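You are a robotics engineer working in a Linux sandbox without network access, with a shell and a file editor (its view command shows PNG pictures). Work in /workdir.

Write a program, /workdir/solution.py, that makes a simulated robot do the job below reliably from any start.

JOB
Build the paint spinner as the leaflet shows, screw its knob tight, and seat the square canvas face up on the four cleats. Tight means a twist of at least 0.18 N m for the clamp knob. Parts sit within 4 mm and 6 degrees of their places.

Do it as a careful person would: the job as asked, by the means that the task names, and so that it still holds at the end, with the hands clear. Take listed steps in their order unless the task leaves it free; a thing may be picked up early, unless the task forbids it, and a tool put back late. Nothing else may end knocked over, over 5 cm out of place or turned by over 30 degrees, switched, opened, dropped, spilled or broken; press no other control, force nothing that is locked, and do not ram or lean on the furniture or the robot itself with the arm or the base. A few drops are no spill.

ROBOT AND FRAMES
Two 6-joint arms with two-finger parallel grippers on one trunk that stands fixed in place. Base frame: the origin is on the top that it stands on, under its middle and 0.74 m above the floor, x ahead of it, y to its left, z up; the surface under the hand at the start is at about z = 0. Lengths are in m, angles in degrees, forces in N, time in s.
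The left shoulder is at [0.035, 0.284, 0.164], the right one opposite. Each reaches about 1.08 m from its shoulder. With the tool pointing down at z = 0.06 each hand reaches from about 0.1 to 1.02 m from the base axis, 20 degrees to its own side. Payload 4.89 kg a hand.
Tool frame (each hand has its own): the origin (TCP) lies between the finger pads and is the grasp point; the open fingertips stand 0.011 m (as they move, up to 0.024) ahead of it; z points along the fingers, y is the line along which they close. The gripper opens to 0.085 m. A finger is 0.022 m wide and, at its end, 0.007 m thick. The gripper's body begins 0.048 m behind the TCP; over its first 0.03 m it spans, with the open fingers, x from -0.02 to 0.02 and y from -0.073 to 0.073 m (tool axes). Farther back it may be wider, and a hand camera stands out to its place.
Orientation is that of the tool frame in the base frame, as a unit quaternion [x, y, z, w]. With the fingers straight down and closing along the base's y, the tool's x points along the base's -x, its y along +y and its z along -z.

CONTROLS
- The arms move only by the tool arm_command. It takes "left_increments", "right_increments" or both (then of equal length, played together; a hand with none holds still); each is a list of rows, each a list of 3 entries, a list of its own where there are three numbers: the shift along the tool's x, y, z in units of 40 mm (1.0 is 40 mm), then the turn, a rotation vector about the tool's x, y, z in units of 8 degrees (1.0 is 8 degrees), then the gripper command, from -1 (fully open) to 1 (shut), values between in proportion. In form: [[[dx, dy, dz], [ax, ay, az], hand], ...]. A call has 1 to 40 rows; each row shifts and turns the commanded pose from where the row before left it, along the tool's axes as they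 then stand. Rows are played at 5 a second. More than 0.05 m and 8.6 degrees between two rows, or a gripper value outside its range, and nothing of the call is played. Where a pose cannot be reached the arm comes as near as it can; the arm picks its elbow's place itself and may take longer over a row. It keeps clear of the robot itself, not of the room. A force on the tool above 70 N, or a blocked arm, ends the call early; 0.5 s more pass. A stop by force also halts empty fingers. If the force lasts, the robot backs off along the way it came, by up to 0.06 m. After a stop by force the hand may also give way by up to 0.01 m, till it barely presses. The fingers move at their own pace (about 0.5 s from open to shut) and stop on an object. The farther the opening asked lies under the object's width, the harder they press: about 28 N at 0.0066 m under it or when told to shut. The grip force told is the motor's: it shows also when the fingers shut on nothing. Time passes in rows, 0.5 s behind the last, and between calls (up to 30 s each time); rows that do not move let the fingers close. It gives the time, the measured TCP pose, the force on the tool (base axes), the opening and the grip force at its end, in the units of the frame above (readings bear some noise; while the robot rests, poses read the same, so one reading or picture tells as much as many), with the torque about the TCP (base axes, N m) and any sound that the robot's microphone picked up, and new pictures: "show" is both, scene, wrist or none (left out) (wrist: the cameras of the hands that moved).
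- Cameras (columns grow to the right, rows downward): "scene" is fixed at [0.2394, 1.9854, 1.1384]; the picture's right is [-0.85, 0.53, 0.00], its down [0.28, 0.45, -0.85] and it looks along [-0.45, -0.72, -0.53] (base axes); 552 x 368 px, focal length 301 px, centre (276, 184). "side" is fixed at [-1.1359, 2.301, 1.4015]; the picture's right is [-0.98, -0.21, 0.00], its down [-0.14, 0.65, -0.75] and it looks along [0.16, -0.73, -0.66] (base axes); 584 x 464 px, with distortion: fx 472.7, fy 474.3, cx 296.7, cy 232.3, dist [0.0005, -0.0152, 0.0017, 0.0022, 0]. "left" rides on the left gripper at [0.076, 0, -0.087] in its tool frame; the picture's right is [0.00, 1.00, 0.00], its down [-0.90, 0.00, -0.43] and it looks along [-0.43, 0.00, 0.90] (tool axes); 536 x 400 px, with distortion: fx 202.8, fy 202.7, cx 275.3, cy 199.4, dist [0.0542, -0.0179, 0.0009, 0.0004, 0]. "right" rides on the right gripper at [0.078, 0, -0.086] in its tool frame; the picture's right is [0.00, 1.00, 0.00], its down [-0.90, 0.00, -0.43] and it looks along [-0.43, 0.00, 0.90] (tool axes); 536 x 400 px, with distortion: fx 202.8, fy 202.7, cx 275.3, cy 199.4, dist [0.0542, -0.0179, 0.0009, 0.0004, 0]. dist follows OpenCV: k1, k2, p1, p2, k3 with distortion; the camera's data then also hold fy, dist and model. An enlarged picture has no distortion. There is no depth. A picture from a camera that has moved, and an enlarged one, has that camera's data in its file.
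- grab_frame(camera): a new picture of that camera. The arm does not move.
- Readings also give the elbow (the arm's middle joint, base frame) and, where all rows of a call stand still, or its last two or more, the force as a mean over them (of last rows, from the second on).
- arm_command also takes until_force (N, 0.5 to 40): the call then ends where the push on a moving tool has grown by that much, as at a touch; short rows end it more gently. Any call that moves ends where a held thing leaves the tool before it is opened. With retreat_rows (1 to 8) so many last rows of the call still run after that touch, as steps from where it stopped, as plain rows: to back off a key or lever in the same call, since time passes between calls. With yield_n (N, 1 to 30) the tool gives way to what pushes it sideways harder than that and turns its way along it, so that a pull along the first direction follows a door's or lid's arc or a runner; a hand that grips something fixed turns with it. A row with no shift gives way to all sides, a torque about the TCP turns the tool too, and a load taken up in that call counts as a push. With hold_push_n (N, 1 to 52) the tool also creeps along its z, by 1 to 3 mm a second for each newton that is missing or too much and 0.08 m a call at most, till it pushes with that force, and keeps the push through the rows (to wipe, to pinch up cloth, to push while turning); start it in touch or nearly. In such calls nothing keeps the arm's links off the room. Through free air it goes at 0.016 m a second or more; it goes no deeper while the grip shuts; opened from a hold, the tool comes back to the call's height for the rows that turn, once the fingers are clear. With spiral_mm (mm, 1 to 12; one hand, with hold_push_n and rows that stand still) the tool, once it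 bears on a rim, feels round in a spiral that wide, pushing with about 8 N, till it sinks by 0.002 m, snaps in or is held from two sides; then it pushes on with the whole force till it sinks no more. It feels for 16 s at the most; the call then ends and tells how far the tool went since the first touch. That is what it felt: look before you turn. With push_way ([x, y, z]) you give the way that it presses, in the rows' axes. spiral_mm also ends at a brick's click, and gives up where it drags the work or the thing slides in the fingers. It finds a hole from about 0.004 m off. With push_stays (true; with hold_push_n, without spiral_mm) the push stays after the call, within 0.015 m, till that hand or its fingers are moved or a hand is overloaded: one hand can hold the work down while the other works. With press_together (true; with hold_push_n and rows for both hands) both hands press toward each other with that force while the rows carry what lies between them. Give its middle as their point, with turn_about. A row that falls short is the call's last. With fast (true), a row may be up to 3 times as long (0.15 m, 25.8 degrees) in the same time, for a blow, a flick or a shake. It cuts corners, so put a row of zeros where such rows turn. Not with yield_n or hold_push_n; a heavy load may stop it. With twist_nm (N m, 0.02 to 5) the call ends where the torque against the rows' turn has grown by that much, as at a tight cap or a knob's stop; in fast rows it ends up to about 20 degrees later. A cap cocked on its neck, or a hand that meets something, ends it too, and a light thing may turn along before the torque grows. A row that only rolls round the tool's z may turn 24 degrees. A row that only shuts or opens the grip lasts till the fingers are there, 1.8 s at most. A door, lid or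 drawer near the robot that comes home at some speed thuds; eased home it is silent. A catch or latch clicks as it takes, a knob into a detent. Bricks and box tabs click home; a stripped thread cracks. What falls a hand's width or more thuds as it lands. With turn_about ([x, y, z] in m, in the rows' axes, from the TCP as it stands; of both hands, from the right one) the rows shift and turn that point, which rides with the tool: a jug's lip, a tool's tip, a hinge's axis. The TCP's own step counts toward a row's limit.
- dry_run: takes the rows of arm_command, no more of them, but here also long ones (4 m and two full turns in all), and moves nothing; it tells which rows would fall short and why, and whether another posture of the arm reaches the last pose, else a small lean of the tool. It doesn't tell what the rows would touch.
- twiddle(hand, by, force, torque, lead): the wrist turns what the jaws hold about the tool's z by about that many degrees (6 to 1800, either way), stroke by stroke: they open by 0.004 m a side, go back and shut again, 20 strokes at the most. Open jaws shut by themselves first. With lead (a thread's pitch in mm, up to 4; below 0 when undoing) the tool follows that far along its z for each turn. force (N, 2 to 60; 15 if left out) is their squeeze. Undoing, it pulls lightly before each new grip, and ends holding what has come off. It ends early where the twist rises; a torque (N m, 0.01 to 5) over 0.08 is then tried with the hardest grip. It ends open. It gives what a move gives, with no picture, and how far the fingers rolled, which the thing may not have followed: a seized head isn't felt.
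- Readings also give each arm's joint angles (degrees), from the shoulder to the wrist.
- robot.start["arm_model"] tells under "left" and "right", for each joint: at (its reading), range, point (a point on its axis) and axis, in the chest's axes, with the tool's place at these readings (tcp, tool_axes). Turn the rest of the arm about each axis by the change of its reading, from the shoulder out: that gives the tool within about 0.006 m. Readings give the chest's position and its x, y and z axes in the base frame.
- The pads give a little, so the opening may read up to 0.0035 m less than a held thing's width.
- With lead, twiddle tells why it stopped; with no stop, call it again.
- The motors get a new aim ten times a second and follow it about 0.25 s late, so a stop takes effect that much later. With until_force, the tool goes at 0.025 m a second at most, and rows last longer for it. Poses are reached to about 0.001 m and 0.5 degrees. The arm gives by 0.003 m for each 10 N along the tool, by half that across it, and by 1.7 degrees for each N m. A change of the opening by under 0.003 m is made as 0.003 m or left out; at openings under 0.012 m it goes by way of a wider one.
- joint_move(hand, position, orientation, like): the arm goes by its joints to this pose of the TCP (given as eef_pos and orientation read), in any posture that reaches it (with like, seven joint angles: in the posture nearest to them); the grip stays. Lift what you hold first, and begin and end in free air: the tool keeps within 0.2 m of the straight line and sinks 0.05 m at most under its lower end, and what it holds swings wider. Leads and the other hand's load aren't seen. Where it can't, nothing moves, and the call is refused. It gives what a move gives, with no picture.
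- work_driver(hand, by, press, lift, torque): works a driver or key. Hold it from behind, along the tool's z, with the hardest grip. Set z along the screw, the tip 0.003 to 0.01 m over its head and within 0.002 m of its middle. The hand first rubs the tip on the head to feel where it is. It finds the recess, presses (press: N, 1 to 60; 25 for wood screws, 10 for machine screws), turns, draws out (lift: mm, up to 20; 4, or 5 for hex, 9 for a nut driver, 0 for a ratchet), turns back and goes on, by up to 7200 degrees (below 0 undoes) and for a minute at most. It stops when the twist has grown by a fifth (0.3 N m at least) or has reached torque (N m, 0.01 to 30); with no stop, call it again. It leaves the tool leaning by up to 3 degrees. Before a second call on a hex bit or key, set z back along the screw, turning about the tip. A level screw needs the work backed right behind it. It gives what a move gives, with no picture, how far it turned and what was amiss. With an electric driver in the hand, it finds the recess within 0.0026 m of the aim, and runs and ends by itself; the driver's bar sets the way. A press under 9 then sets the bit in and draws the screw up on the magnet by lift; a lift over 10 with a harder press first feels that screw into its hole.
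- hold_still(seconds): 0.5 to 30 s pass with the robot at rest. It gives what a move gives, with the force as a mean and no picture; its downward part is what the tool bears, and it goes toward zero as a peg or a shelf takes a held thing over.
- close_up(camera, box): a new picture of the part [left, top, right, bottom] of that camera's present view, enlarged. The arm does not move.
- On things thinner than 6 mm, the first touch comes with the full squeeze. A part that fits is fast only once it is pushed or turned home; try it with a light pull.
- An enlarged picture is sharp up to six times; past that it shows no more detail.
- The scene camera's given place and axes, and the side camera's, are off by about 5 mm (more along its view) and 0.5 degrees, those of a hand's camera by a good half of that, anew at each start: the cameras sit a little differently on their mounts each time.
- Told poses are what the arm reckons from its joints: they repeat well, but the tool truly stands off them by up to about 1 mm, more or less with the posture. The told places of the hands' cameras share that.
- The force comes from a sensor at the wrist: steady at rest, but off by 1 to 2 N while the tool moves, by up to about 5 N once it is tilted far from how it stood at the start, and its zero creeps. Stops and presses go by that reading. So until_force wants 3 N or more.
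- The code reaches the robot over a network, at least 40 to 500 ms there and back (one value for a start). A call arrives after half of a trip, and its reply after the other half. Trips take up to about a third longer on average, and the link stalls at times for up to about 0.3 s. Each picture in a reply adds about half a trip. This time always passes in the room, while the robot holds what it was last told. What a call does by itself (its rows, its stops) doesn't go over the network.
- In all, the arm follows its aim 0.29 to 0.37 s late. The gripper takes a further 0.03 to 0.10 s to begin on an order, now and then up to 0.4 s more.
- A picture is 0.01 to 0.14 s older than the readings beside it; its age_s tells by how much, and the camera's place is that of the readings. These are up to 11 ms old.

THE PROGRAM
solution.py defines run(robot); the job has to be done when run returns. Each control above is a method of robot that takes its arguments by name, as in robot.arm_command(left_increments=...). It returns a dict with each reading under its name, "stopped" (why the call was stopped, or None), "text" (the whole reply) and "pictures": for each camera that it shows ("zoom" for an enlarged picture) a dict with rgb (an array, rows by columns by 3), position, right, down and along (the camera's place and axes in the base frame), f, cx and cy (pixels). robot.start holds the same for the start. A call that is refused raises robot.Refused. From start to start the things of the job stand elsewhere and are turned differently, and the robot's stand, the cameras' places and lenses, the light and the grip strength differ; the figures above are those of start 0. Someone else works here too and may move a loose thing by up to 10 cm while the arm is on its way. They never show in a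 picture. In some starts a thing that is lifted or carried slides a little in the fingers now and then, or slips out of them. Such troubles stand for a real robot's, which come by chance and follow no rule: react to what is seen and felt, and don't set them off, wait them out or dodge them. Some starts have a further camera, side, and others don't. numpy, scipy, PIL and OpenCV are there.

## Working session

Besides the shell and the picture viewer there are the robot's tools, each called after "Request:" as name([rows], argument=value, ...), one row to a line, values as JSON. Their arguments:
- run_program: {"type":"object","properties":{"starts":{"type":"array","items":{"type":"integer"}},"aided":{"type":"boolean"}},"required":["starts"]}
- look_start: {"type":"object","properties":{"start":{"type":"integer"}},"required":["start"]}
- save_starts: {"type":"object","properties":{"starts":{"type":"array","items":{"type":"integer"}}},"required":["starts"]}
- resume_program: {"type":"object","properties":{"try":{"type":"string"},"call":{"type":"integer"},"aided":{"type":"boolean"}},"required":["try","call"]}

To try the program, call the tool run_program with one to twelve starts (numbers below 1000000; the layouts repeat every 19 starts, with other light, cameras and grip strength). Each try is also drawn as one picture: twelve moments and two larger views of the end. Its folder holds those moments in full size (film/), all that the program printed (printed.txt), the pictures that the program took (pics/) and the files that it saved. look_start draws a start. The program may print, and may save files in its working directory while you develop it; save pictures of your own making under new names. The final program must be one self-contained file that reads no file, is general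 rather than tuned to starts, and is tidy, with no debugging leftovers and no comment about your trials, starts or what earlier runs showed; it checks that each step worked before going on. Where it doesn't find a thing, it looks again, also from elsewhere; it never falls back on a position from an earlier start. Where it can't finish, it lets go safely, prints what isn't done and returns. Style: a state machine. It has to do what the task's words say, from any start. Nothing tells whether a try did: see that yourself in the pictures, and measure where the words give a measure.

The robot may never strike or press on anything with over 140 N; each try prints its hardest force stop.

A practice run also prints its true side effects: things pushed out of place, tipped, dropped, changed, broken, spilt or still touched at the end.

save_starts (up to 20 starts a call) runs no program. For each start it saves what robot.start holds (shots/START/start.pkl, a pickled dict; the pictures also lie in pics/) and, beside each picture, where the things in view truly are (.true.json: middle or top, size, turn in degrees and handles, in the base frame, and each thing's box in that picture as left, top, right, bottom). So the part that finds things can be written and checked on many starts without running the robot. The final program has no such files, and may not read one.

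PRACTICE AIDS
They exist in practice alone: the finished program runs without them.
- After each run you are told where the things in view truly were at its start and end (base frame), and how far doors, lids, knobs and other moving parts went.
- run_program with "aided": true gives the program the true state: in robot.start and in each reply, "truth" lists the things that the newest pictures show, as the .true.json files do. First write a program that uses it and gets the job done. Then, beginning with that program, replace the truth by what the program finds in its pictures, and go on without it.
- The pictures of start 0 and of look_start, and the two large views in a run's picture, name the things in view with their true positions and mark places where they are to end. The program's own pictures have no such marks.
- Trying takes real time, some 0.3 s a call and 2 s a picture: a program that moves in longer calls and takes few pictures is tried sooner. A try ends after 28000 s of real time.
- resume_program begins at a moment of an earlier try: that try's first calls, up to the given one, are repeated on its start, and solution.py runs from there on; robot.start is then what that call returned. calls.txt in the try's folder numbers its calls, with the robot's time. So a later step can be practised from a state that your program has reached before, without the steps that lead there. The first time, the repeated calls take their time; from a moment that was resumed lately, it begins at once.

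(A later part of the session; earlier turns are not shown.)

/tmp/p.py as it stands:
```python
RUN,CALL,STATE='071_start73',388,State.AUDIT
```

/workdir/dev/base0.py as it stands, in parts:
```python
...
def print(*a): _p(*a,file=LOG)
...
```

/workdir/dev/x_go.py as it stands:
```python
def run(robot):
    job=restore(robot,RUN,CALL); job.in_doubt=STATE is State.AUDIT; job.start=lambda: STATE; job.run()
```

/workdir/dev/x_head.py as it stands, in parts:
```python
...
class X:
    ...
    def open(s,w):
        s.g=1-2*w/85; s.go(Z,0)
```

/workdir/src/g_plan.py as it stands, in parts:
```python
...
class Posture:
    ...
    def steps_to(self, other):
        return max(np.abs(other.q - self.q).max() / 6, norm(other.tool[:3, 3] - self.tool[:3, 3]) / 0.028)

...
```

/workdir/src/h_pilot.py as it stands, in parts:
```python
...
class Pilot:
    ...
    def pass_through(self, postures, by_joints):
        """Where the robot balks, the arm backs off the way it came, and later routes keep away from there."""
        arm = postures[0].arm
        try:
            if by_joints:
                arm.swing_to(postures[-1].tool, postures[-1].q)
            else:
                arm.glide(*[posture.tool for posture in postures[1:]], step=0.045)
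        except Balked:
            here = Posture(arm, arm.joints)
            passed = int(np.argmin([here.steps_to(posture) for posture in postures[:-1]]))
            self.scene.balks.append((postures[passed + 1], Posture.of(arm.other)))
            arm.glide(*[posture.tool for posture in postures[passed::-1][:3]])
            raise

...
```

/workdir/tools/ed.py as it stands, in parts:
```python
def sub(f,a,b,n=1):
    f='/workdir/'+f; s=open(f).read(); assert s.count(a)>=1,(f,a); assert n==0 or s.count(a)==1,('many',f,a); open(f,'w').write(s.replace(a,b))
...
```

```bash
cd /workdir; cut -c1-260 runs/076_start73/log.txt | grep -v "^  *\(fit\|feel\)" | head -50; sed -n 1,40p runs/071_start85/log.txt | cut -c1-240
```

```text
  #1 hold_st right {'seconds': 0.5} [0.31, -0.0407, 0.328] F [0.5, 0.1, -0.2] w 0.0363  
AUDIT  #389 t874 cpu0
    is_seated v0 sh 0.86 True canvas None 
    locate v1 sh 0.74  hub [326.7  -9.6  72.8] t0 y7 
  #394 joint_m left {'hand': 'left'} [0.0802, -0.0181, 0.3935] F [1.3, -0.7, 0.2] w 0.0273  
  #398 arm_com right {} [0.2504, 0.0368, 0.2712] F [0.7, -0.3, -0.8] w 0.0363  ['right hand out of reach, approached as far as the arm can: row 18 (row 18: the arm would meet the other arm; short by 0.007 m and 3.0 degrees)']
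TROUBLE audit a pose is out of reach
RECOVER  #399 t905 cpu2
AUDIT  #399 t905 cpu2
    is_seated v3 sh 0.91 True canvas None 
    locate v4 sh 0.74  hub [325.6  -8.9  72.8] t0 y7 
  #409 arm_com right {} [0.3174, 0.0613, 0.2773] F [-0.2, 1.0, -0.9] w 0.0363  ['right hand out of reach, approached as far as the arm can: row 6 (row 6: the arm would meet the other arm; short by 0.012 m and 2.0 degrees)']
  #410 arm_com right {} [0.3174, 0.0615, 0.2771] F [-0.2, 1.2, -1.0] w 0.0363  ['right hand out of reach, approached as far as the arm can: row 1 (row 1: the arm would meet the other arm; short by 0.012 m and 2.0 degrees)']
TROUBLE audit a pose is out of reach
RECOVER  #410 t936 cpu4
AUDIT  #410 t936 cpu4
    is_seated v7 sh 0.95 True canvas None 
    locate v8 sh 0.74  hub [325.3  -8.8  72.8] t0 y7 
    under v9-12 missing 0
FINISH  #427 t1002 cpu7
START bearing #0 t0 cpu0
CALIBRATE bearing #2 t4 cpu0
    calibrate v13 sh 0.99  foot [402.2  74.7  37. ] t0 y0 
    calibrate v19 sh 0.99  foot [401.7  74.8  37. ] t0 y0 
SURVEY bearing #47 t84 cpu4
     [('bearing', ([174, 421, 14], 0)), ('hub', ([203, 95, 39], 0)), ('lower arm', ([296, 331, 15], 0)), ('upper arm', ([394, 344, 15], 0)), ('washer', ([195, -115, 19], 0)), ('knob', ([106, 86, 8], 0)), ('cleat', ([285, -33, 33], 0)), ('cl
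PLAN bearing #47 t84 cpu16
    plan right detour cost 8.8+2.6 lean 40/39 w 31 [  63.   70.   27.   75.   56. -126.] [  34.   14.  127.  114.   60. -136.]
APPROACH bearing #47 t84 cpu19
    inspect v20 sh 0.84 True bearing [173.8 420.5  14. ] t0 y-6 
GRASP bearing #50 t106 cpu19
  #53 arm_com right {'until_force': 5} [0.1816, 0.4213, 0.0363] F [0.2, 0.7, 0.9] w 0.0491  
  #55 arm_com right {'until_force': 12} [0.1848, 0.4212, 0.0404] F [-0.6, 0.9, -0.2] w 0.0295  ["right hand out of reach, approached as far as the arm can: row 3 (row 3: the arm would meet the robot's body; short by 0.004 m and 0.0 degrees)
TROUBLE grasp a pose is out of reach
RECOVER bearing #55 t115 cpu19
  #56 hold_st right {'seconds': 1.0} [0.1848, 0.4212, 0.0404] F [-0.6, 0.5, -0.4] w 0.0295  
SET_ASIDE bearing #56 t117 cpu19
  #57 arm_com right {} [0.1848, 0.4212, 0.0404] F [-0.6, 0.5, 0.1] w 0.0295  ["right hand out of reach, approached as far as the arm can: row 2 (row 2: the arm would meet the robot's body; short by 0.015 m and 0.0 degrees)"]
TROUBLE set_aside a pose is out of reach
RECOVER bearing #57 t119 cpu19
  #58 hold_st right {'seconds': 1.0} [0.1848, 0.4212, 0.0404] F [-0.6, 0.8, 0.0] w 0.0295  
SET_ASIDE bearing #58 t120 cpu19
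  #59 arm_com right {} [0.1848, 0.4212, 0.0404] F [-0.6, 0.7, -0.1] w 0.0295  ["right hand out of reach, approached as far as the arm can: row 2 (row 2: the arm would meet the robot's body; short by 0.02 m and 0.0 degrees)"]
TROUBLE set_aside a pose is out of reach
RECOVER bearing #59 t122 cpu19
  #60 hold_st right {'seconds': 1.0} [0.1848, 0.4212, 0.0404] F [-0.7, 0.6, -0.1] w 0.0295  
SET_ASIDE bearing #60 t124 cpu19
  #61 arm_com right {} [0.1848, 0.4212, 0.0404] F [-0.3, 0.3, -0.2] w 0.0295  ["right hand out of reach, approached as far as the arm can: row 2 (row 2: the arm would meet the robot's body; short by 0.015 m and 0.0 degrees)"]
TROUBLE set_aside a pose is out of reach
RECOVER bearing #61 t125 cpu19
  #62 hold_st right {'seconds': 1.0} [0.1848, 0.4212, 0.0404] F [-0.4, 0.7, 0.0] w 0.0295  
SET_ASIDE bearing #62 t127 cpu19
  #63 arm_com right {} [0.1848, 0.4212, 0.0404] F [-0.6, 0.4, 0.2] w 0.0295  ["right hand out of reach, approached as far as the arm can: row 2 (row 2: the arm would meet the robot's body; short by 0.015 m and 0.0 degrees)"]
TROUBLE set_aside a pose is out of reach
RECOVER bearing #63 t128 cpu19
  #64 hold_st right {'seconds': 1.0} [0.1848, 0.4212, 0.0404] F [-0.6, 0.5, -0.5] w 0.0295  
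SET_ASIDE bearing #64 t130 cpu19
  #65 arm_com right {} [0.1848, 0.4212, 0.0404] F [-0.6, 0.6, -0.1] w 0.0295  ["right hand out of reach, approached as far as the arm can: row 2 (row 2: the arm would meet the robot's body; short by 0.015 m and 0.0 degrees)"]
TROUBLE set_aside a pose is out of reach
RECOVER bearing #65 t132 cpu20
```

```bash
cd /workdir; PYTHONPATH=tools python3 - <<'E'
from ed import sub
sub('src/h_pilot.py',"passed = int(np.argmin([here.steps_to(posture) for posture in postures[:-1]]))","passed = max(int(np.argmin([here.steps_to(posture) for posture in postures])) - 1, 0)")
E
echo "RUN,CALL,STATE='071_start85',47,State.PLAN" > /tmp/p.py; ./build.sh dev dev/resume.py /tmp/p.py dev/x_go.py
```

```text
2670 solution.py
```

Request:
resume_program(try="071_start85", call=47)

```text
start 85: the program ran to its end; ended at 970 s after 363 calls; force stops 0; side effects: none; picture: runs/077_start85/film.png
truly, at the start (base frame, m): spinner foot middle [0.402, 0.075, 0.037], turned -179.0 degrees; thrust bearing middle [0.174, 0.421, 0.014], turned -111.0 degrees; spinner hub middle [0.203, 0.095, 0.039], turned -47.0 degrees; lower arm middle [0.295, 0.33, 0.015], turned -90.0 degrees; upper arm middle [0.393, 0.343, 0.015], turned 107.0 degrees; brass washer middle [0.195, -0.115, 0.019], turned -90.0 degrees; canvas cleat middle [0.285, -0.033, 0.033], turned 169.0 degrees; canvas cleat middle [0.311, -0.34, 0.033], turned 146.0 degrees; canvas cleat middle [0.325, -0.219, 0.033], turned -151.0 degrees; canvas cleat middle [0.324, -0.292, 0.033], turned -167.0 degrees; square canvas middle [0.39, -0.185, 0.085], turned -90.0 degrees; clamp knob middle [0.106, 0.086, 0.008], turned 102.0 degrees; spinner leaflet middle [0.585,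 0.057, 0.133], turned -90.0 degrees; spinner board middle [0.305, 0.065, 0.017], turned -90.0 degrees; mailer leaflet middle [0.574, 0.585, 0.133], turned -90.0 degrees
truly, at the end (base frame, m): spinner foot middle [0.402, 0.075, 0.037], turned -179.0 degrees; thrust bearing middle [0.402, 0.076, 0.038], turned -100.0 degrees; spinner hub middle [0.402, 0.076, 0.073], turned -96.0 degrees; lower arm middle [0.402, 0.075, 0.081], turned 175.0 degrees; upper arm middle [0.402, 0.075, 0.081], turned 86.0 degrees; brass washer middle [0.402, 0.075, 0.089], turned 92.0 degrees; canvas cleat middle [0.397, 0.007, 0.1], turned 164.0 degrees; canvas cleat middle [0.471, 0.07, 0.1], turned -143.0 degrees; canvas cleat middle [0.407, 0.144, 0.1], turned -84.0 degrees; square canvas middle [0.402, 0.075, 0.122], turned 130.0 degrees; clamp knob middle [0.402, 0.076, 0.099], turned -105.0 degrees
PLAN: AttributeError("'NoneType' object has no attribute 'pose' and no __dict__ for setting new attributes")
The spinner is built, its knob is tight and the canvas is seated.
```

```bash
cd /workdir; cut -c1-260 runs/077_start85/log.txt | grep -v "^  *\(fit\|feel\)" | head -30; grep -n "TROUBLE\|out of reach" runs/077_start85/log.txt | cut -c1-240
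```

```text
  #1 hold_st right {'seconds': 0.5} [0.321, 0.0464, 0.234] F [0.3, 0.4, -0.3] w 0.0853  
PLAN bearing #48 t85 cpu0
Traceback (most recent call last):
  File "solution.py", line 2618, in g
    try: r=f(self)
           ~^^^^^^
  File "solution.py", line 2239, in plan
    self.part.pose = None
    ^^^^^^^^^^^^^^
AttributeError: 'NoneType' object has no attribute 'pose' and no __dict__ for setting new attributes

RECOVER bearing #48 t85 cpu0
SURVEY bearing #48 t85 cpu0
     [('bearing', ([173, 422, 14], 0)), ('hub', ([203, 95, 39], 0)), ('lower arm', ([296, 330, 15], 0)), ('upper arm', ([393, 344, 15], 0)), ('washer', ([195, -115, 19], 0)), ('knob', ([106, 86, 8], 0)), ('cleat', ([285, -33, 33], 0)), ('cleat', ([324, -292, 3
PLAN bearing #69 t122 cpu8
    plan right detour cost 9.7+5.2 lean 50/49 w 31 [61. 68. 35. 78. 45. 56.] [ 47.  31. 100.  82.  80.   8.]
APPROACH bearing #69 t122 cpu9
    inspect v8 sh 0.83 True bearing [173.9 420.7  14. ] t0 y-5 
GRASP bearing #73 t143 cpu10
  #77 arm_com right {'until_force': 5} [0.1851, 0.4195, 0.0353] F [-0.3, 1.0, 1.3] w 0.0491  
  #79 arm_com right {'until_force': 12} [0.2171, 0.4158, 0.062] F [-0.5, 0.7, 0.1] w 0.0295  
SET_ASIDE bearing #79 t155 cpu10
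  #81 arm_com right {'until_force': 4} [0.2033, -0.0086, 0.0346] F [-0.2, 0.6, 0.0] w 0.0295 TOUCH 
RECOVER bearing #83 t171 cpu10
PLAN bearing #83 t171 cpu10
    plan left  cost 0.3+0.0 lean 0/0 w 31 [ 56.  12. 129. 140.  90.  25.] [ 29.  12. 123. 135.  90. -21.]
APPROACH bearing #83 t171 cpu10
    inspect v9 sh 0.83 True bearing [194.8 -14.   14. ] t0 y35 
GRASP bearing #87 t183 cpu10
  #89 arm_com left {'until_force': 5} [0.1951, -0.0144, 0.0346] F [0.4, 0.0, 0.3] w 0.0491  
```

```bash
cd /workdir; ./build.sh; awk 'length>120' solution.py; python3 -m pyflakes solution.py 2>&1 | head; grep -n "open(\|pickle\|truth\|import " solution.py; sed -n 1,30p solution.py; grep -n -i "#\|\"\"\"" src/a_head.py src/c_cam.py src/d_shapes.py src/e_fit.py src/f_scene.py | sed 's/^src\/[a-z_]*\.py:[0-9]*: *//' | sed 's/^[^#"]*#/#/' | cut -c1-140
```

```text
2556 solution.py
python3.13: No module named pyflakes
6:import collections
7:import contextlib
8:import enum
9:import functools
10:import itertools
11:from typing import NamedTuple
13:import cv2
14:import numpy as np
15:from scipy.optimize import least_squares
16:from scipy.spatial import ConvexHull
17:from scipy.spatial.distance import cdist
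18:from scipy.spatial.transform import Rotation
"""Builds the paint spinner of the leaflet, tightens its knob and seats the canvas on the cleats.

Poses are 4 x 4 matrices in the base frame, lengths are in metres, angles in degrees.  A part's own
frame has its origin in the middle of its underside and z pointing up, as it sits in the spinner.
"""
import collections
import contextlib
import enum
import functools
import itertools
from typing import NamedTuple

import cv2
import numpy as np
from scipy.optimize import least_squares
from scipy.spatial import ConvexHull
from scipy.spatial.distance import cdist
from scipy.spatial.transform import Rotation

MM = 0.001
UP = np.array([0.0, 0.0, 1.0])


class Trouble(Exception):
    """A step did not work out."""


class Balked(Trouble):
    """The robot would not make a move, or not all of it."""

"""Builds the paint spinner of the leaflet, tightens its knob and seats the canvas on the cleats.
"""
"""A step did not work out."""
"""The robot would not make a move, or not all of it."""
# ---------------------------------------------------------------------------------------- geometry
"""The rotation matrix of a rotation vector given in degrees."""
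"""The shortest rotation that takes direction a to direction b."""
"""The poses that lead straight from waypoint to waypoint, in steps of this length and 8 degrees at most."""
"""Fingers down, the camera looking toward `yaw`; `pitch` swings the fingertips that way too."""
# ----------------------------------------------------------------------------------------- cameras
# ranges of hue, saturation and value
# red and blue against green, of the table and of the board
"""How brightness and colour change across and down a picture, in units of its own grain."""
"""Cosine and sine of twice each edge's direction; they fade where there is no edge."""
"""An enlarged, undistorted picture of a hand camera, with the hand's state when it was taken."""
"""Where the rays through these pixels meet the level plane at height z."""
"""A hand camera; `correction` is how it truly sits on its mount, and `gains` undo its colour cast."""
"""Sets the gains so that the table and the board show in their own colours in its wide views."""
"""A view that just takes in these points and a margin around them."""
"""A view of the widest stretch that the fingers leave free."""
# ------------------------------------------------------------------------------------------ shapes
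"""A convex body, given by its corners."""
"""A lower bound of each point's distance; it is negative inside."""
"""Which points the body, grown all round by so much, hides from the eye."""
"""Points all over the surface."""
"""A box between the given bounds, in millimetres like the solids below."""
"""A turned body; the profile lists (radius, height)."""
"""A rigid thing as convex solids, with the edges that show in pictures.
"""
"""The points of its edges that show from this eye, and the edges' directions, in its frame."""
# mm from the middle of an arm; the cleats go into the second
# mm
# to weigh more
# the canvas in the board's rack
"""The fingers and the palm in the tool frame, opened to so many whole millimetres."""
"""A shape at a pose; the pose is None while it is not known."""
"""Things that keep their places to each other, to be fitted as one shape."""
"""Of the poses in which a shape looks just as at `place`, the one turned most like `model`."""
# ---------------------------------------------------------------------------- fitting shapes to views
"""The edge points of a shape that show in a view, their pixels, and the edges' normals there."""
"""How far along each normal the likeliest edge lies, in pixels, and how sure it is (0 to 1)."""
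"""Edge points, the planes through the eye in which they are seen to lie, and the sureness."""
"""Where a shape fits the edges in some views, and the `share` of its edges that lie on theirs.
"""
"""Shifts each guess by up to `reach` to where its edges run like the picture's; gives the best."""
"""How well a fit is borne out (0 to 1): by its edges, its colour, and how much of it shows."""
# ------------------------------------------------------------------------------------ finding things
# the least merit of a sighting
# its orientation and the height of its middle: flat, and else on an edge
"""Places where a disc of about the size of the bearing, washer and knob has a hole."""
"""Places and headings of the patches of a mask that are big enough to be this shape."""
"""A mask of what is white, narrow, and brighter than what lies beside it."""
"""Lists of the orientations in which a part can rest, the likeliest list first."""
"""Of the four poses that the square canvas may be given, the one whose y points up most."""
"""The pose of the canvas, turned over unless its frame shows at the back and not at the face."""
"""What is known of the things on the table."""
# under the middle of the foot, with x along the lower arm
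# whether the spinner has to be looked for anew
# cleats seen on the table while the canvas hides which ones are built in
# for each arm, the postures in which it can wait
# postures that the robot would not take, each with that of the other arm
# the parts that are built in, with their poses in the spinner
"""The middle of the spinner at the height of its cleats."""
"""Whether the canvas is over the spinner."""
"""Whether the canvas lies on the spinner without being seated."""
"""How far each point lies outside the board's outline; it is negative inside."""
"""How far each point lies outside the foot's rim; it is negative inside."""
"""The pose of a part with its middle over this point, let down onto the table, the board or the foot."""
"""Whether the point lies over the table, well within the view, and behind nothing."""
"""How well the shape, resting near this place, explains the view, and its pose there."""
"""The merits and poses of whatever looks like this shape in a wide view."""
"""Looks for the canvas in its rack, and failing that wherever it may have fallen."""
"""The pose of the canvas lying, leaning or standing anywhere on the table, or None."""
"""Gives the wanted parts the poses at which the views show them best, or None."""
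"""Looks for the spinner, if it is lost, and for all loose parts; tells whether all were found."""
"""Poses in which the part, in this attitude, can be laid down at so many of the board's freest spots."""
"""How to turn the cross so that it hangs least over the parts that are still to be fetched."""
```

```bash
cd /workdir; python3 - <<'E'
import ast,re,collections
s=open('solution.py').read(); t=ast.parse(s)
words=collections.Counter(re.findall(r'\w+',s))
names=[n.name for n in ast.walk(t) if isinstance(n,(ast.FunctionDef,ast.ClassDef))]
names+=[x.id for n in t.body if isinstance(n,ast.Assign) for g in n.targets for x in ast.walk(g) if isinstance(x,ast.Name)]
names+=[x.attr for x in ast.walk(t) if isinstance(x,ast.Attribute) and isinstance(x.ctx,ast.Store)]
print(sorted({n for n in names if words[n]<2 and not words[n.upper()]>1}))
E
cp solution.py /tmp/final_v1.py; md5sum solution.py
```

```text
[]
3157dd8144736338aa54d645168156a4  solution.py
```

Request:
run_program(starts=[75,76,77,78,79,80,81,82,83,84,86,87])

```text
start 75: the program ran to its end; ended at 1117 s after 432 calls; force stops 0; side effects: none; picture: runs/078_start75/film.png
truly, at the start (base frame, m): spinner foot middle [0.321, -0.091, 0.037], turned 13.0 degrees; thrust bearing middle [0.135, 0.046, 0.005], turned 169.0 degrees; spinner hub middle [0.26, 0.135, 0.039], turned -27.0 degrees; lower arm middle [0.32, 0.297, 0.015], turned -126.0 degrees; upper arm middle [0.449, 0.286, 0.015], turned 101.0 degrees; brass washer middle [0.245, -0.215, 0.019], turned -90.0 degrees; canvas cleat middle [0.482, -0.088, 0.033], turned -36.0 degrees; canvas cleat middle [0.432, -0.394, 0.033], turned -89.0 degrees; canvas cleat middle [0.485, -0.349, 0.033], turned 27.0 degrees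; canvas cleat middle [0.385, -0.421, 0.033], turned -61.0 degrees; square canvas middle [0.44, -0.285, 0.085], turned -90.0 degrees; clamp knob middle [0.098, -0.104, 0.008], turned -114.0 degrees; spinner leaflet middle [0.63, -0.035, 0.133], turned -90.0 degrees; spinner board middle [0.355, -0.035, 0.017], turned -90.0 degrees; mailer leaflet middle [0.624, 0.485, 0.133], turned -90.0 degrees
truly, at the end (base frame, m): spinner foot middle [0.321, -0.091, 0.037], turned 13.0 degrees; thrust bearing middle [0.321, -0.091, 0.038], turned 17.0 degrees; spinner hub middle [0.321, -0.091, 0.073], turned 24.0 degrees; lower arm middle [0.321, -0.091, 0.081], turned -66.0 degrees; upper arm middle [0.32, -0.091, 0.081], turned -155.0 degrees; brass washer middle [0.321, -0.091, 0.089], turned -76.0 degrees; canvas cleat middle [0.383, -0.062, 0.1], turned 78.0 degrees; canvas cleat middle [0.349, -0.154, 0.1], turned -37.0 degrees; square canvas middle [0.32, -0.092, 0.122], turned -21.0 degrees; clamp knob middle [0.321, -0.091, 0.099], turned -159.0 degrees
GRASP: the fingers did not close on the bearing as they should
APPROACH: the bearing is not where it was
The spinner is built, its knob is tight and the canvas is seated.

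start 76: the program ran to its end; ended at 902 s after 383 calls; force stops 0; side effects: none; picture: runs/078_start76/film.png
truly, at the start (base frame, m): spinner foot middle [0.404, -0.049, 0.037], turned 136.0 degrees; thrust bearing middle [0.301, 0.145, 0.014], turned 17.0 degrees; spinner hub middle [0.239, 0.3, 0.039], turned 38.0 degrees; lower arm middle [0.484, 0.207, 0.015], turned -96.0 degrees; upper arm middle [0.405, 0.23, 0.015], turned -90.0 degrees; canvas cleat middle [0.491, -0.198, 0.033], turned 113.0 degrees; canvas cleat middle [0.381, -0.429, 0.033], turned 125.0 degrees; canvas cleat middle [0.302, -0.416, 0.021], turned 157.0 degrees; canvas cleat middle [0.387, -0.306, 0.033], turned -112.0 degrees; square canvas middle [0.44, -0.285, 0.085], turned -90.0 degrees; spinner leaflet middle [0.63, -0.035, 0.133], turned -90.0 degrees; mailer leaflet middle [0.624, 0.485, 0.133], turned -90.0 degrees; spinner board middle [0.355, -0.035, 0.017], turned -90.0 degrees
truly, at the end (base frame, m): spinner foot middle [0.404, -0.049, 0.037], turned 136.0 degrees; thrust bearing middle [0.405, -0.049, 0.038], turned 27.0 degrees; spinner hub middle [0.404, -0.049, 0.073], turned -26.0 degrees; lower arm middle [0.405, -0.049, 0.081], turned -25.0 degrees; upper arm middle [0.404, -0.049, 0.081], turned -116.0 degrees; canvas cleat middle [0.342, -0.019, 0.1], turned -167.0 degrees; canvas cleat middle [0.467, -0.078, 0.1], turned -127.0 degrees; square canvas middle [0.404, -0.048, 0.122], turned 19.0 degrees
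The spinner is built, its knob is tight and the canvas is seated.

start 77: the program ran to its end; ended at 845 s after 372 calls; force stops 0; side effects: none; picture: runs/078_start77/film.png
truly, at the start (base frame, m): spinner foot middle [0.379, -0.049, 0.037], turned 92.0 degrees; thrust bearing middle [0.308, -0.15, 0.014], turned 74.0 degrees; spinner hub middle [0.207, -0.002, 0.039], turned -85.0 degrees; lower arm middle [0.344, 0.205, 0.015], turned 91.0 degrees; upper arm middle [0.429, 0.235, 0.015], turned -105.0 degrees; canvas cleat middle [0.401, -0.191, 0.033], turned 167.0 degrees; canvas cleat middle [0.318, -0.419, 0.033], turned -146.0 degrees; canvas cleat middle [0.457, -0.387, 0.033], turned 89.0 degrees; canvas cleat middle [0.403, -0.261, 0.033], turned 82.0 degrees; square canvas middle [0.44, -0.285, 0.085], turned -90.0 degrees; spinner leaflet middle [0.633, -0.065, 0.133], turned -90.0 degrees; spinner board middle [0.355, -0.035, 0.017], turned -90.0 degrees; mailer leaflet middle [0.624, 0.485, 0.133], turned -90.0 degrees
truly, at the end (base frame, m): spinner foot middle [0.379, -0.049, 0.037], turned 92.0 degrees; thrust bearing middle [0.38, -0.048, 0.038], turned 65.0 degrees; spinner hub middle [0.379, -0.049, 0.073], turned -127.0 degrees; lower arm middle [0.379, -0.049, 0.081], turned 144.0 degrees; upper arm middle [0.379, -0.049, 0.081], turned -126.0 degrees; canvas cleat middle [0.435, -0.09, 0.1], turned -114.0 degrees; canvas cleat middle [0.338, -0.105, 0.1], turned 46.0 degrees; square canvas middle [0.379, -0.05, 0.122], turned 9.0 degrees
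The spinner is built, its knob is tight and the canvas is seated.

start 78: the program ran to its end; ended at 887 s after 374 calls; force stops 0; side effects: none; picture: runs/078_start78/film.png
truly, at the start (base frame, m): spinner foot middle [0.37, 0.057, 0.037], turned 77.0 degrees; thrust bearing middle [0.301, 0.206, 0.014], turned -159.0 degrees; spinner hub middle [0.2, 0.135, 0.039], turned -60.0 degrees; lower arm middle [0.321, 0.392, 0.015], turned -89.0 degrees; upper arm middle [0.417, 0.415, 0.015], turned -72.0 degrees; brass washer middle [0.245, -0.115, 0.019], turned -90.0 degrees; canvas cleat middle [0.325, -0.105, 0.034], turned -90.0 degrees; canvas cleat middle [0.5, -0.167, 0.033], turned 87.0 degrees; canvas cleat middle [0.424, -0.307, 0.033], turned -85.0 degrees; canvas cleat middle [0.399, -0.229, 0.033], turned 13.0 degrees; square canvas middle [0.44, -0.185, 0.085], turned -90.0 degrees; clamp knob middle [0.178, -0.237, 0.01], turned 49.0 degrees; spinner leaflet middle [0.63, 0.065, 0.133], turned -90.0 degrees; mailer leaflet middle [0.624, 0.585, 0.133], turned -90.0 degrees; spinner board middle [0.355, 0.065, 0.017], turned -90.0 degrees
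truly, at the end (base frame, m): spinner foot middle [0.37, 0.057, 0.037], turned 77.0 degrees; thrust bearing middle [0.37, 0.057, 0.038], turned -155.0 degrees; spinner hub middle [0.37, 0.057, 0.073], turned -51.0 degrees; lower arm middle [0.37, 0.057, 0.081], turned -51.0 degrees; upper arm middle [0.37, 0.057, 0.081], turned 40.0 degrees; brass washer middle [0.37, 0.057, 0.089], turned -156.0 degrees; canvas cleat middle [0.317, 0.012, 0.1], turned -65.0 degrees; canvas cleat middle [0.424, 0.101, 0.1], turned -37.0 degrees; square canvas middle [0.37, 0.057, 0.122], turned 175.0 degrees; clamp knob middle [0.37, 0.057, 0.099], turned 150.0 degrees
The spinner is built, its knob is tight and the canvas is seated.

start 79: the program ran to its end; ended at 874 s after 387 calls; force stops 0; side effects: none; picture: runs/078_start79/film.png
truly, at the start (base frame, m): spinner foot middle [0.358, 0.081, 0.037], turned 131.0 degrees; spinner hub middle [0.172, 0.28, 0.039], turned 143.0 degrees; lower arm middle [0.275, 0.314, 0.015], turned -85.0 degrees; upper arm middle [0.419, 0.318, 0.015], turned 93.0 degrees; canvas cleat middle [0.41, -0.118, 0.033], turned -117.0 degrees; canvas cleat middle [0.434, -0.222, 0.033], turned 54.0 degrees; canvas cleat middle [0.306, -0.37, 0.033], turned -55.0 degrees; square canvas middle [0.39, -0.235, 0.085], turned -90.0 degrees; spinner leaflet middle [0.585, -0.007, 0.133], turned -91.0 degrees; mailer leaflet middle [0.574, 0.535, 0.133], turned -90.0 degrees; spinner board middle [0.305, 0.015, 0.017], turned -90.0 degrees
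truly, at the end (base frame, m): spinner foot middle [0.358, 0.081, 0.037], turned 131.0 degrees; thrust bearing middle [0.358, 0.082, 0.038], turned -44.0 degrees; spinner hub middle [0.358, 0.082, 0.073], turned 143.0 degrees; lower arm middle [0.358, 0.081, 0.081], turned -37.0 degrees; upper arm middle [0.358, 0.081, 0.081], turned -126.0 degrees; canvas cleat middle [0.302, 0.123, 0.1], turned 179.0 degrees; canvas cleat middle [0.398, 0.138, 0.1], turned -8.0 degrees; canvas cleat middle [0.413, 0.041, 0.1], turned 9.0 degrees; square canvas middle [0.357, 0.082, 0.122], turned -171.0 degrees
APPROACH: the bearing is not where it was
The spinner is built, its knob is tight and the canvas is seated.

start 80: the program ran to its end; ended at 961 s after 391 calls; force stops 0; side effects: none; picture: runs/078_start80/film.png
truly, at the start (base frame, m): spinner foot middle [0.32, 0.065, 0.037], turned -90.0 degrees; spinner hub middle [0.204, 0.37, 0.039], turned -35.0 degrees; lower arm middle [0.346, 0.432, 0.015], turned 75.0 degrees; upper arm middle [0.445, 0.376, 0.015], turned -86.0 degrees; canvas cleat middle [0.461, 0.167, 0.033], turned -105.0 degrees; canvas cleat middle [0.402, -0.254, 0.033], turned 4.0 degrees; canvas cleat middle [0.494, -0.184, 0.033], turned -19.0 degrees; canvas cleat middle [0.375, -0.308, 0.033], turned 175.0 degrees; square canvas middle [0.44, -0.185, 0.085], turned -90.0 degrees; mailer leaflet middle [0.624, 0.585, 0.133], turned -90.0 degrees; spinner leaflet middle [0.63, 0.065, 0.133], turned -90.0 degrees; spinner board middle [0.355, 0.065, 0.017], turned -90.0 degrees
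truly, at the end (base frame, m): spinner foot middle [0.32, 0.065, 0.037], turned -90.0 degrees; thrust bearing middle [0.319, 0.065, 0.038], turned 26.0 degrees; spinner hub middle [0.319, 0.065, 0.073], turned 151.0 degrees; lower arm middle [0.32, 0.065, 0.081], turned -29.0 degrees; upper arm middle [0.319, 0.065, 0.081], turned -118.0 degrees; canvas cleat middle [0.287, 0.003, 0.1], turned 120.0 degrees; canvas cleat middle [0.381, 0.032, 0.1], turned 164.0 degrees; square canvas middle [0.319, 0.064, 0.122], turned -162.0 degrees
APPROACH: the cleat is not where it was
APPROACH: the cleat lies otherwise than it seemed to
The spinner is built, its knob is tight and the canvas is seated.

start 81: the program ran to its end; ended at 1017 s after 388 calls; force stops 0; side effects: none; picture: runs/078_start81/film.png
truly, at the start (base frame, m): spinner foot middle [0.271, -0.031, 0.037], turned 163.0 degrees; spinner hub middle [0.073, 0.1, 0.03], turned 37.0 degrees; lower arm middle [0.295, 0.28, 0.015], turned -90.0 degrees; upper arm middle [0.355, 0.28, 0.015], turned -90.0 degrees; canvas cleat middle [0.403, 0.008, 0.033], turned 45.0 degrees; canvas cleat middle [0.465, -0.274, 0.033], turned -21.0 degrees; square canvas middle [0.39, -0.235, 0.085], turned -90.0 degrees; spinner leaflet middle [0.58, 0.015, 0.133], turned -90.0 degrees; mailer leaflet middle [0.574, 0.535, 0.133], turned -90.0 degrees; spinner board middle [0.305, 0.015, 0.017], turned -90.0 degrees
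truly, at the end (base frame, m): spinner foot middle [0.271, -0.031, 0.037], turned 163.0 degrees; thrust bearing middle [0.271, -0.031, 0.038], turned 58.0 degrees; spinner hub middle [0.27, -0.031, 0.073], turned 166.0 degrees; lower arm middle [0.27, -0.031, 0.081], turned 166.0 degrees; upper arm middle [0.27, -0.031, 0.081], turned -103.0 degrees; canvas cleat middle [0.203, -0.014, 0.1], turned 46.0 degrees; canvas cleat middle [0.287, 0.036, 0.1], turned -46.0 degrees; square canvas middle [0.269, -0.031, 0.122], turned -148.0 degrees
The spinner is built, its knob is tight and the canvas is seated.

start 82: the program ran to its end; ended at 945 s after 385 calls; force stops 0; side effects: none; picture: runs/078_start82/film.png
truly, at the start (base frame, m): spinner foot middle [0.425, 0.055, 0.037], turned -18.0 degrees; spinner hub middle [0.194, 0.356, 0.039], turned -55.0 degrees; lower arm middle [0.335, 0.329, 0.015], turned -90.0 degrees; upper arm middle [0.41, 0.39, 0.015], turned -89.0 degrees; canvas cleat middle [0.384, -0.148, 0.033], turned 106.0 degrees; canvas cleat middle [0.388, -0.195, 0.033], turned 80.0 degrees; canvas cleat middle [0.408, -0.318, 0.033], turned 14.0 degrees; canvas cleat middle [0.336, -0.238, 0.033], turned -156.0 degrees; square canvas middle [0.43, -0.186, 0.085], turned -90.0 degrees; spinner leaflet middle [0.635, 0.043, 0.133], turned -89.0 degrees; spinner board middle [0.345, 0.064, 0.017], turned -90.0 degrees; mailer leaflet middle [0.624, 0.585, 0.133], turned -90.0 degrees
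truly, at the end (base frame, m): spinner foot middle [0.425, 0.055, 0.037], turned -18.0 degrees; thrust bearing middle [0.425, 0.055, 0.038], turned -23.0 degrees; spinner hub middle [0.425, 0.055, 0.073], turned -44.0 degrees; lower arm middle [0.425, 0.055, 0.081], turned -133.0 degrees; upper arm middle [0.425, 0.055, 0.081], turned -43.0 degrees; canvas cleat middle [0.475, 0.008, 0.1], turned 153.0 degrees; canvas cleat middle [0.473, 0.106, 0.1], turned 41.0 degrees; square canvas middle [0.426, 0.056, 0.122], turned 92.0 degrees
The spinner is built, its knob is tight and the canvas is seated.

start 83: the program ran to its end; ended at 1259 s after 626 calls; force stops 0; side effects: none; picture: runs/078_start83/film.png
truly, at the start (base frame, m): spinner foot middle [0.27, 0.015, 0.037], turned -90.0 degrees; thrust bearing middle [0.124, 0.295, 0.009], turned -46.0 degrees; spinner hub middle [0.156, 0.205, 0.039], turned -168.0 degrees; lower arm middle [0.295, 0.28, 0.015], turned -90.0 degrees; upper arm middle [0.38, 0.264, 0.015], turned 101.0 degrees; brass washer middle [0.195, -0.165, 0.019], turned -90.0 degrees; canvas cleat middle [0.398, 0.038, 0.033], turned 103.0 degrees; canvas cleat middle [0.294, -0.375, 0.033], turned -101.0 degrees; canvas cleat middle [0.465, -0.29, 0.033], turned -68.0 degrees; canvas cleat middle [0.321, -0.241, 0.033], turned -100.0 degrees; square canvas middle [0.39, -0.235, 0.085], turned -90.0 degrees; clamp knob middle [-0.01, -0.121, 0.008], turned 108.0 degrees; mailer leaflet middle [0.574, 0.535, 0.133], turned -90.0 degrees; spinner leaflet middle [0.585, -0.008, 0.133], turned -90.0 degrees; spinner board middle [0.305, 0.015, 0.017], turned -90.0 degrees
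truly, at the end (base frame, m): spinner foot middle [0.27, 0.015, 0.037], turned -90.0 degrees; thrust bearing middle [0.27, 0.015, 0.038], turned -149.0 degrees; spinner hub middle [0.27, 0.015, 0.073], turned -133.0 degrees; lower arm middle [0.27, 0.015, 0.081], turned -44.0 degrees; upper arm middle [0.269, 0.015, 0.081], turned -132.0 degrees; brass washer middle [0.27, 0.015, 0.089], turned -55.0 degrees; canvas cleat middle [0.316, 0.067, 0.1], turned 71.0 degrees; canvas cleat middle [0.219, 0.063, 0.1], turned -77.0 degrees; canvas cleat middle [0.319, -0.033, 0.1], turned -62.0 degrees; canvas cleat middle [0.223, -0.037, 0.1], turned -99.0 degrees; square canvas middle [0.372, -0.435, 0.082], turned 90.0 degrees; clamp knob middle [0.27, 0.015, 0.099], turned 68.0 degrees
APPROACH: the bearing lies otherwise than it seemed to
CARRY: the canvas slipped out of the fingers
HOIST: there is no room for both hands at the canvas
HOIST: there is no room for both hands at the canvas
HOIST: there is no room for both hands at the canvas
HOIST: there is no room for both hands at the canvas
HOIST: there is no room for both hands at the canvas
HOIST: there is no room for both hands at the canvas
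HOIST: there is no room for both hands at the canvas
HOIST: there is no room for both hands at the canvas
HOIST: there is no room for both hands at the canvas
HOIST: there is no room for both hands at the canvas
HOIST: there is no room for both hands at the canvas
HOIST: there is no room for both hands at the canvas
Not done: seat the canvas

start 84: the program ran to its end; ended at 991 s after 422 calls; force stops 0; side effects: none; picture: runs/078_start84/film.png
truly, at the start (base frame, m): spinner foot middle [0.329, 0.129, 0.037], turned 126.0 degrees; spinner hub middle [0.193, 0.395, 0.039], turned 105.0 degrees; lower arm middle [0.321, 0.394, 0.015], turned -88.0 degrees; upper arm middle [0.405, 0.417, 0.015], turned -73.0 degrees; canvas cleat middle [0.476, 0.164, 0.033], turned 105.0 degrees; canvas cleat middle [0.415, -0.319, 0.033], turned 149.0 degrees; square canvas middle [0.44, -0.185, 0.085], turned -90.0 degrees; spinner leaflet middle [0.63, 0.065, 0.133], turned -90.0 degrees; mailer leaflet middle [0.624, 0.585, 0.133], turned -90.0 degrees; spinner board middle [0.355, 0.065, 0.017], turned -90.0 degrees
truly, at the end (base frame, m): spinner foot middle [0.329, 0.129, 0.037], turned 126.0 degrees; thrust bearing middle [0.329, 0.129, 0.038], turned 112.0 degrees; spinner hub middle [0.329, 0.129, 0.073], turned -35.0 degrees; lower arm middle [0.328, 0.13, 0.081], turned -34.0 degrees; upper arm middle [0.328, 0.129, 0.081], turned 55.0 degrees; canvas cleat middle [0.369, 0.186, 0.1], turned -21.0 degrees; canvas cleat middle [0.289, 0.073, 0.1], turned 55.0 degrees; square canvas middle [0.329, 0.13, 0.122], turned -169.0 degrees
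GRASP: the hub slipped out of the fingers
APPROACH: the lower arm is not where it was
APPROACH: the lower arm lies otherwise than it seemed to
The spinner is built, its knob is tight and the canvas is seated.

start 86: the program ran to its end; ended at 940 s after 407 calls; force stops 0; side effects: none; picture: runs/078_start86/film.png
truly, at the start (base frame, m): spinner foot middle [0.416, -0.014, 0.037], turned 122.0 degrees; spinner hub middle [0.192, 0.343, 0.039], turned 116.0 degrees; lower arm middle [0.337, 0.341, 0.015], turned -103.0 degrees; upper arm middle [0.437, 0.332, 0.015], turned -105.0 degrees; canvas cleat middle [0.383, -0.17, 0.033], turned -154.0 degrees; canvas cleat middle [0.498, -0.258, 0.033], turned 177.0 degrees; canvas cleat middle [0.378, -0.308, 0.021], turned 93.0 degrees; canvas cleat middle [0.327, -0.439, 0.012], turned 132.0 degrees; square canvas middle [0.44, -0.235, 0.085], turned -90.0 degrees; clamp knob middle [0.251, -0.291, 0.017], turned -141.0 degrees; spinner leaflet middle [0.63, 0.015, 0.133], turned -90.0 degrees; spinner board middle [0.355, 0.015, 0.017], turned -90.0 degrees
truly, at the end (base frame, m): spinner foot middle [0.416, -0.014, 0.037], turned 122.0 degrees; thrust bearing middle [0.416, -0.014, 0.038], turned -69.0 degrees; spinner hub middle [0.416, -0.014, 0.073], turned 44.0 degrees; lower arm middle [0.415, -0.014, 0.081], turned -136.0 degrees; upper arm middle [0.416, -0.014, 0.081], turned -45.0 degrees; canvas cleat middle [0.367, 0.036, 0.1], turned -108.0 degrees; canvas cleat middle [0.366, -0.062, 0.1], turned -161.0 degrees; canvas cleat middle [0.465, -0.063, 0.1], turned -121.0 degrees; square canvas middle [0.416, -0.014, 0.122], turned 179.0 degrees; clamp knob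 middle [0.416, -0.014, 0.099], turned 175.0 degrees
APPROACH: the cleat is not where it was
APPROACH: the cleat lies otherwise than it seemed to
The spinner is built, its knob is tight and the canvas is seated.

start 87: the program ran to its end; ended at 997 s after 431 calls; force stops 0; side effects: none; picture: runs/078_start87/film.png
truly, at the start (base frame, m): spinner foot middle [0.302, -0.07, 0.037], turned -147.0 degrees; thrust bearing middle [0.13, -0.2, 0.011], turned -139.0 degrees; spinner hub middle [0.21, 0.264, 0.039], turned -56.0 degrees; lower arm middle [0.294, 0.302, 0.015], turned 96.0 degrees; upper arm middle [0.367, 0.173, 0.015], turned 96.0 degrees; brass washer middle [0.192, -0.252, 0.019], turned -90.0 degrees; canvas cleat middle [0.271, -0.195, 0.033], turned -74.0 degrees; canvas cleat middle [0.314, -0.319, 0.033], turned 25.0 degrees; canvas cleat middle [0.447, -0.367, 0.033], turned 141.0 degrees; square canvas middle [0.387, -0.321, 0.085], turned -90.0 degrees; spinner leaflet middle [0.58, -0.085, 0.133], turned -90.0 degrees; mailer leaflet middle [0.574, 0.435, 0.133], turned -90.0 degrees; spinner board middle [0.301, -0.072, 0.017], turned -90.0 degrees
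truly, at the end (base frame, m): spinner foot middle [0.302, -0.07, 0.037], turned -147.0 degrees; thrust bearing middle [0.302, -0.069, 0.038], turned -178.0 degrees; spinner hub middle [0.302, -0.07, 0.073], turned -57.0 degrees; lower arm middle [0.301, -0.07, 0.081], turned 123.0 degrees; upper arm middle [0.301, -0.07, 0.081], turned -146.0 degrees; canvas cleat middle [0.339, -0.129, 0.1], turned -59.0 degrees; square canvas middle [0.302, -0.07, 0.122], turned -12.0 degrees
APPROACH: the bearing lies otherwise than it seemed to
APPROACH: the cleat is not where it was
APPROACH: the cleat lies otherwise than it seemed to
APPROACH: there is no free way to the spinner for both hands
CARRY: joint_move was refused: it found no way there; nothing moved
The spinner is built, its knob is tight and the canvas is seated.
```

```bash
cd /workdir; mkdir -p keep; cp /tmp/final_v1.py keep/; ls runs/078_start83 runs/078_start83/film; ls runs/078_start83/pics | wc -l; sed -n 335,385p runs/078_start83/calls.txt | cut -c1-170
```

```text
runs/078_start83:
calls.txt
film
film.png
pics
printed.txt
solution.py

runs/078_start83/film:
00_0s.png
01_40s.png
02_70s.png
03_119s.png
04_152s.png
05_226s.png
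06_287s.png
07_531s.png
08_658s.png
09_917s.png
10_1077s.png
11_1259s.png
404
335 736.3 s close_up
336 736.6 s close_up
337 742.4 s arm_command
338 742.5 s close_up
339 743.7 s arm_command
340 749.1 s arm_command
341 752.2 s arm_command
342 752.3 s close_up
343 754.3 s arm_command
344 755.7 s arm_command
345 759.1 s arm_command
346 760.2 s arm_command
347 763.2 s arm_command
348 765.7 s arm_command
349 767.3 s hold_still
350 773.2 s arm_command
351 777.5 s arm_command
352 777.6 s close_up
353 779.6 s arm_command
354 782.2 s arm_command
355 782.3 s close_up
356 784.1 s arm_command
357 784.2 s close_up
358 788.4 s arm_command
359 791.2 s arm_command
360 791.3 s close_up
361 793.5 s arm_command
362 793.6 s close_up
363 796.6 s arm_command
364 798.0 s arm_command
365 800.5 s arm_command
366 800.6 s close_up
367 802.5 s arm_command
368 802.6 s close_up
369 805.4 s arm_command
370 805.5 s close_up
371 807.7 s arm_command
372 807.8 s close_up
373 810.8 s arm_command
374 823.4 s arm_command
375 823.5 s close_up
376 823.8 s close_up
377 824.1 s close_up
378 824.4 s close_up
379 824.7 s close_up
380 826.4 s arm_command
381 828.1 s arm_command
382 829.7 s arm_command
383 831.1 s arm_command
384 831.2 s close_up
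385 833.0 s arm_command
```

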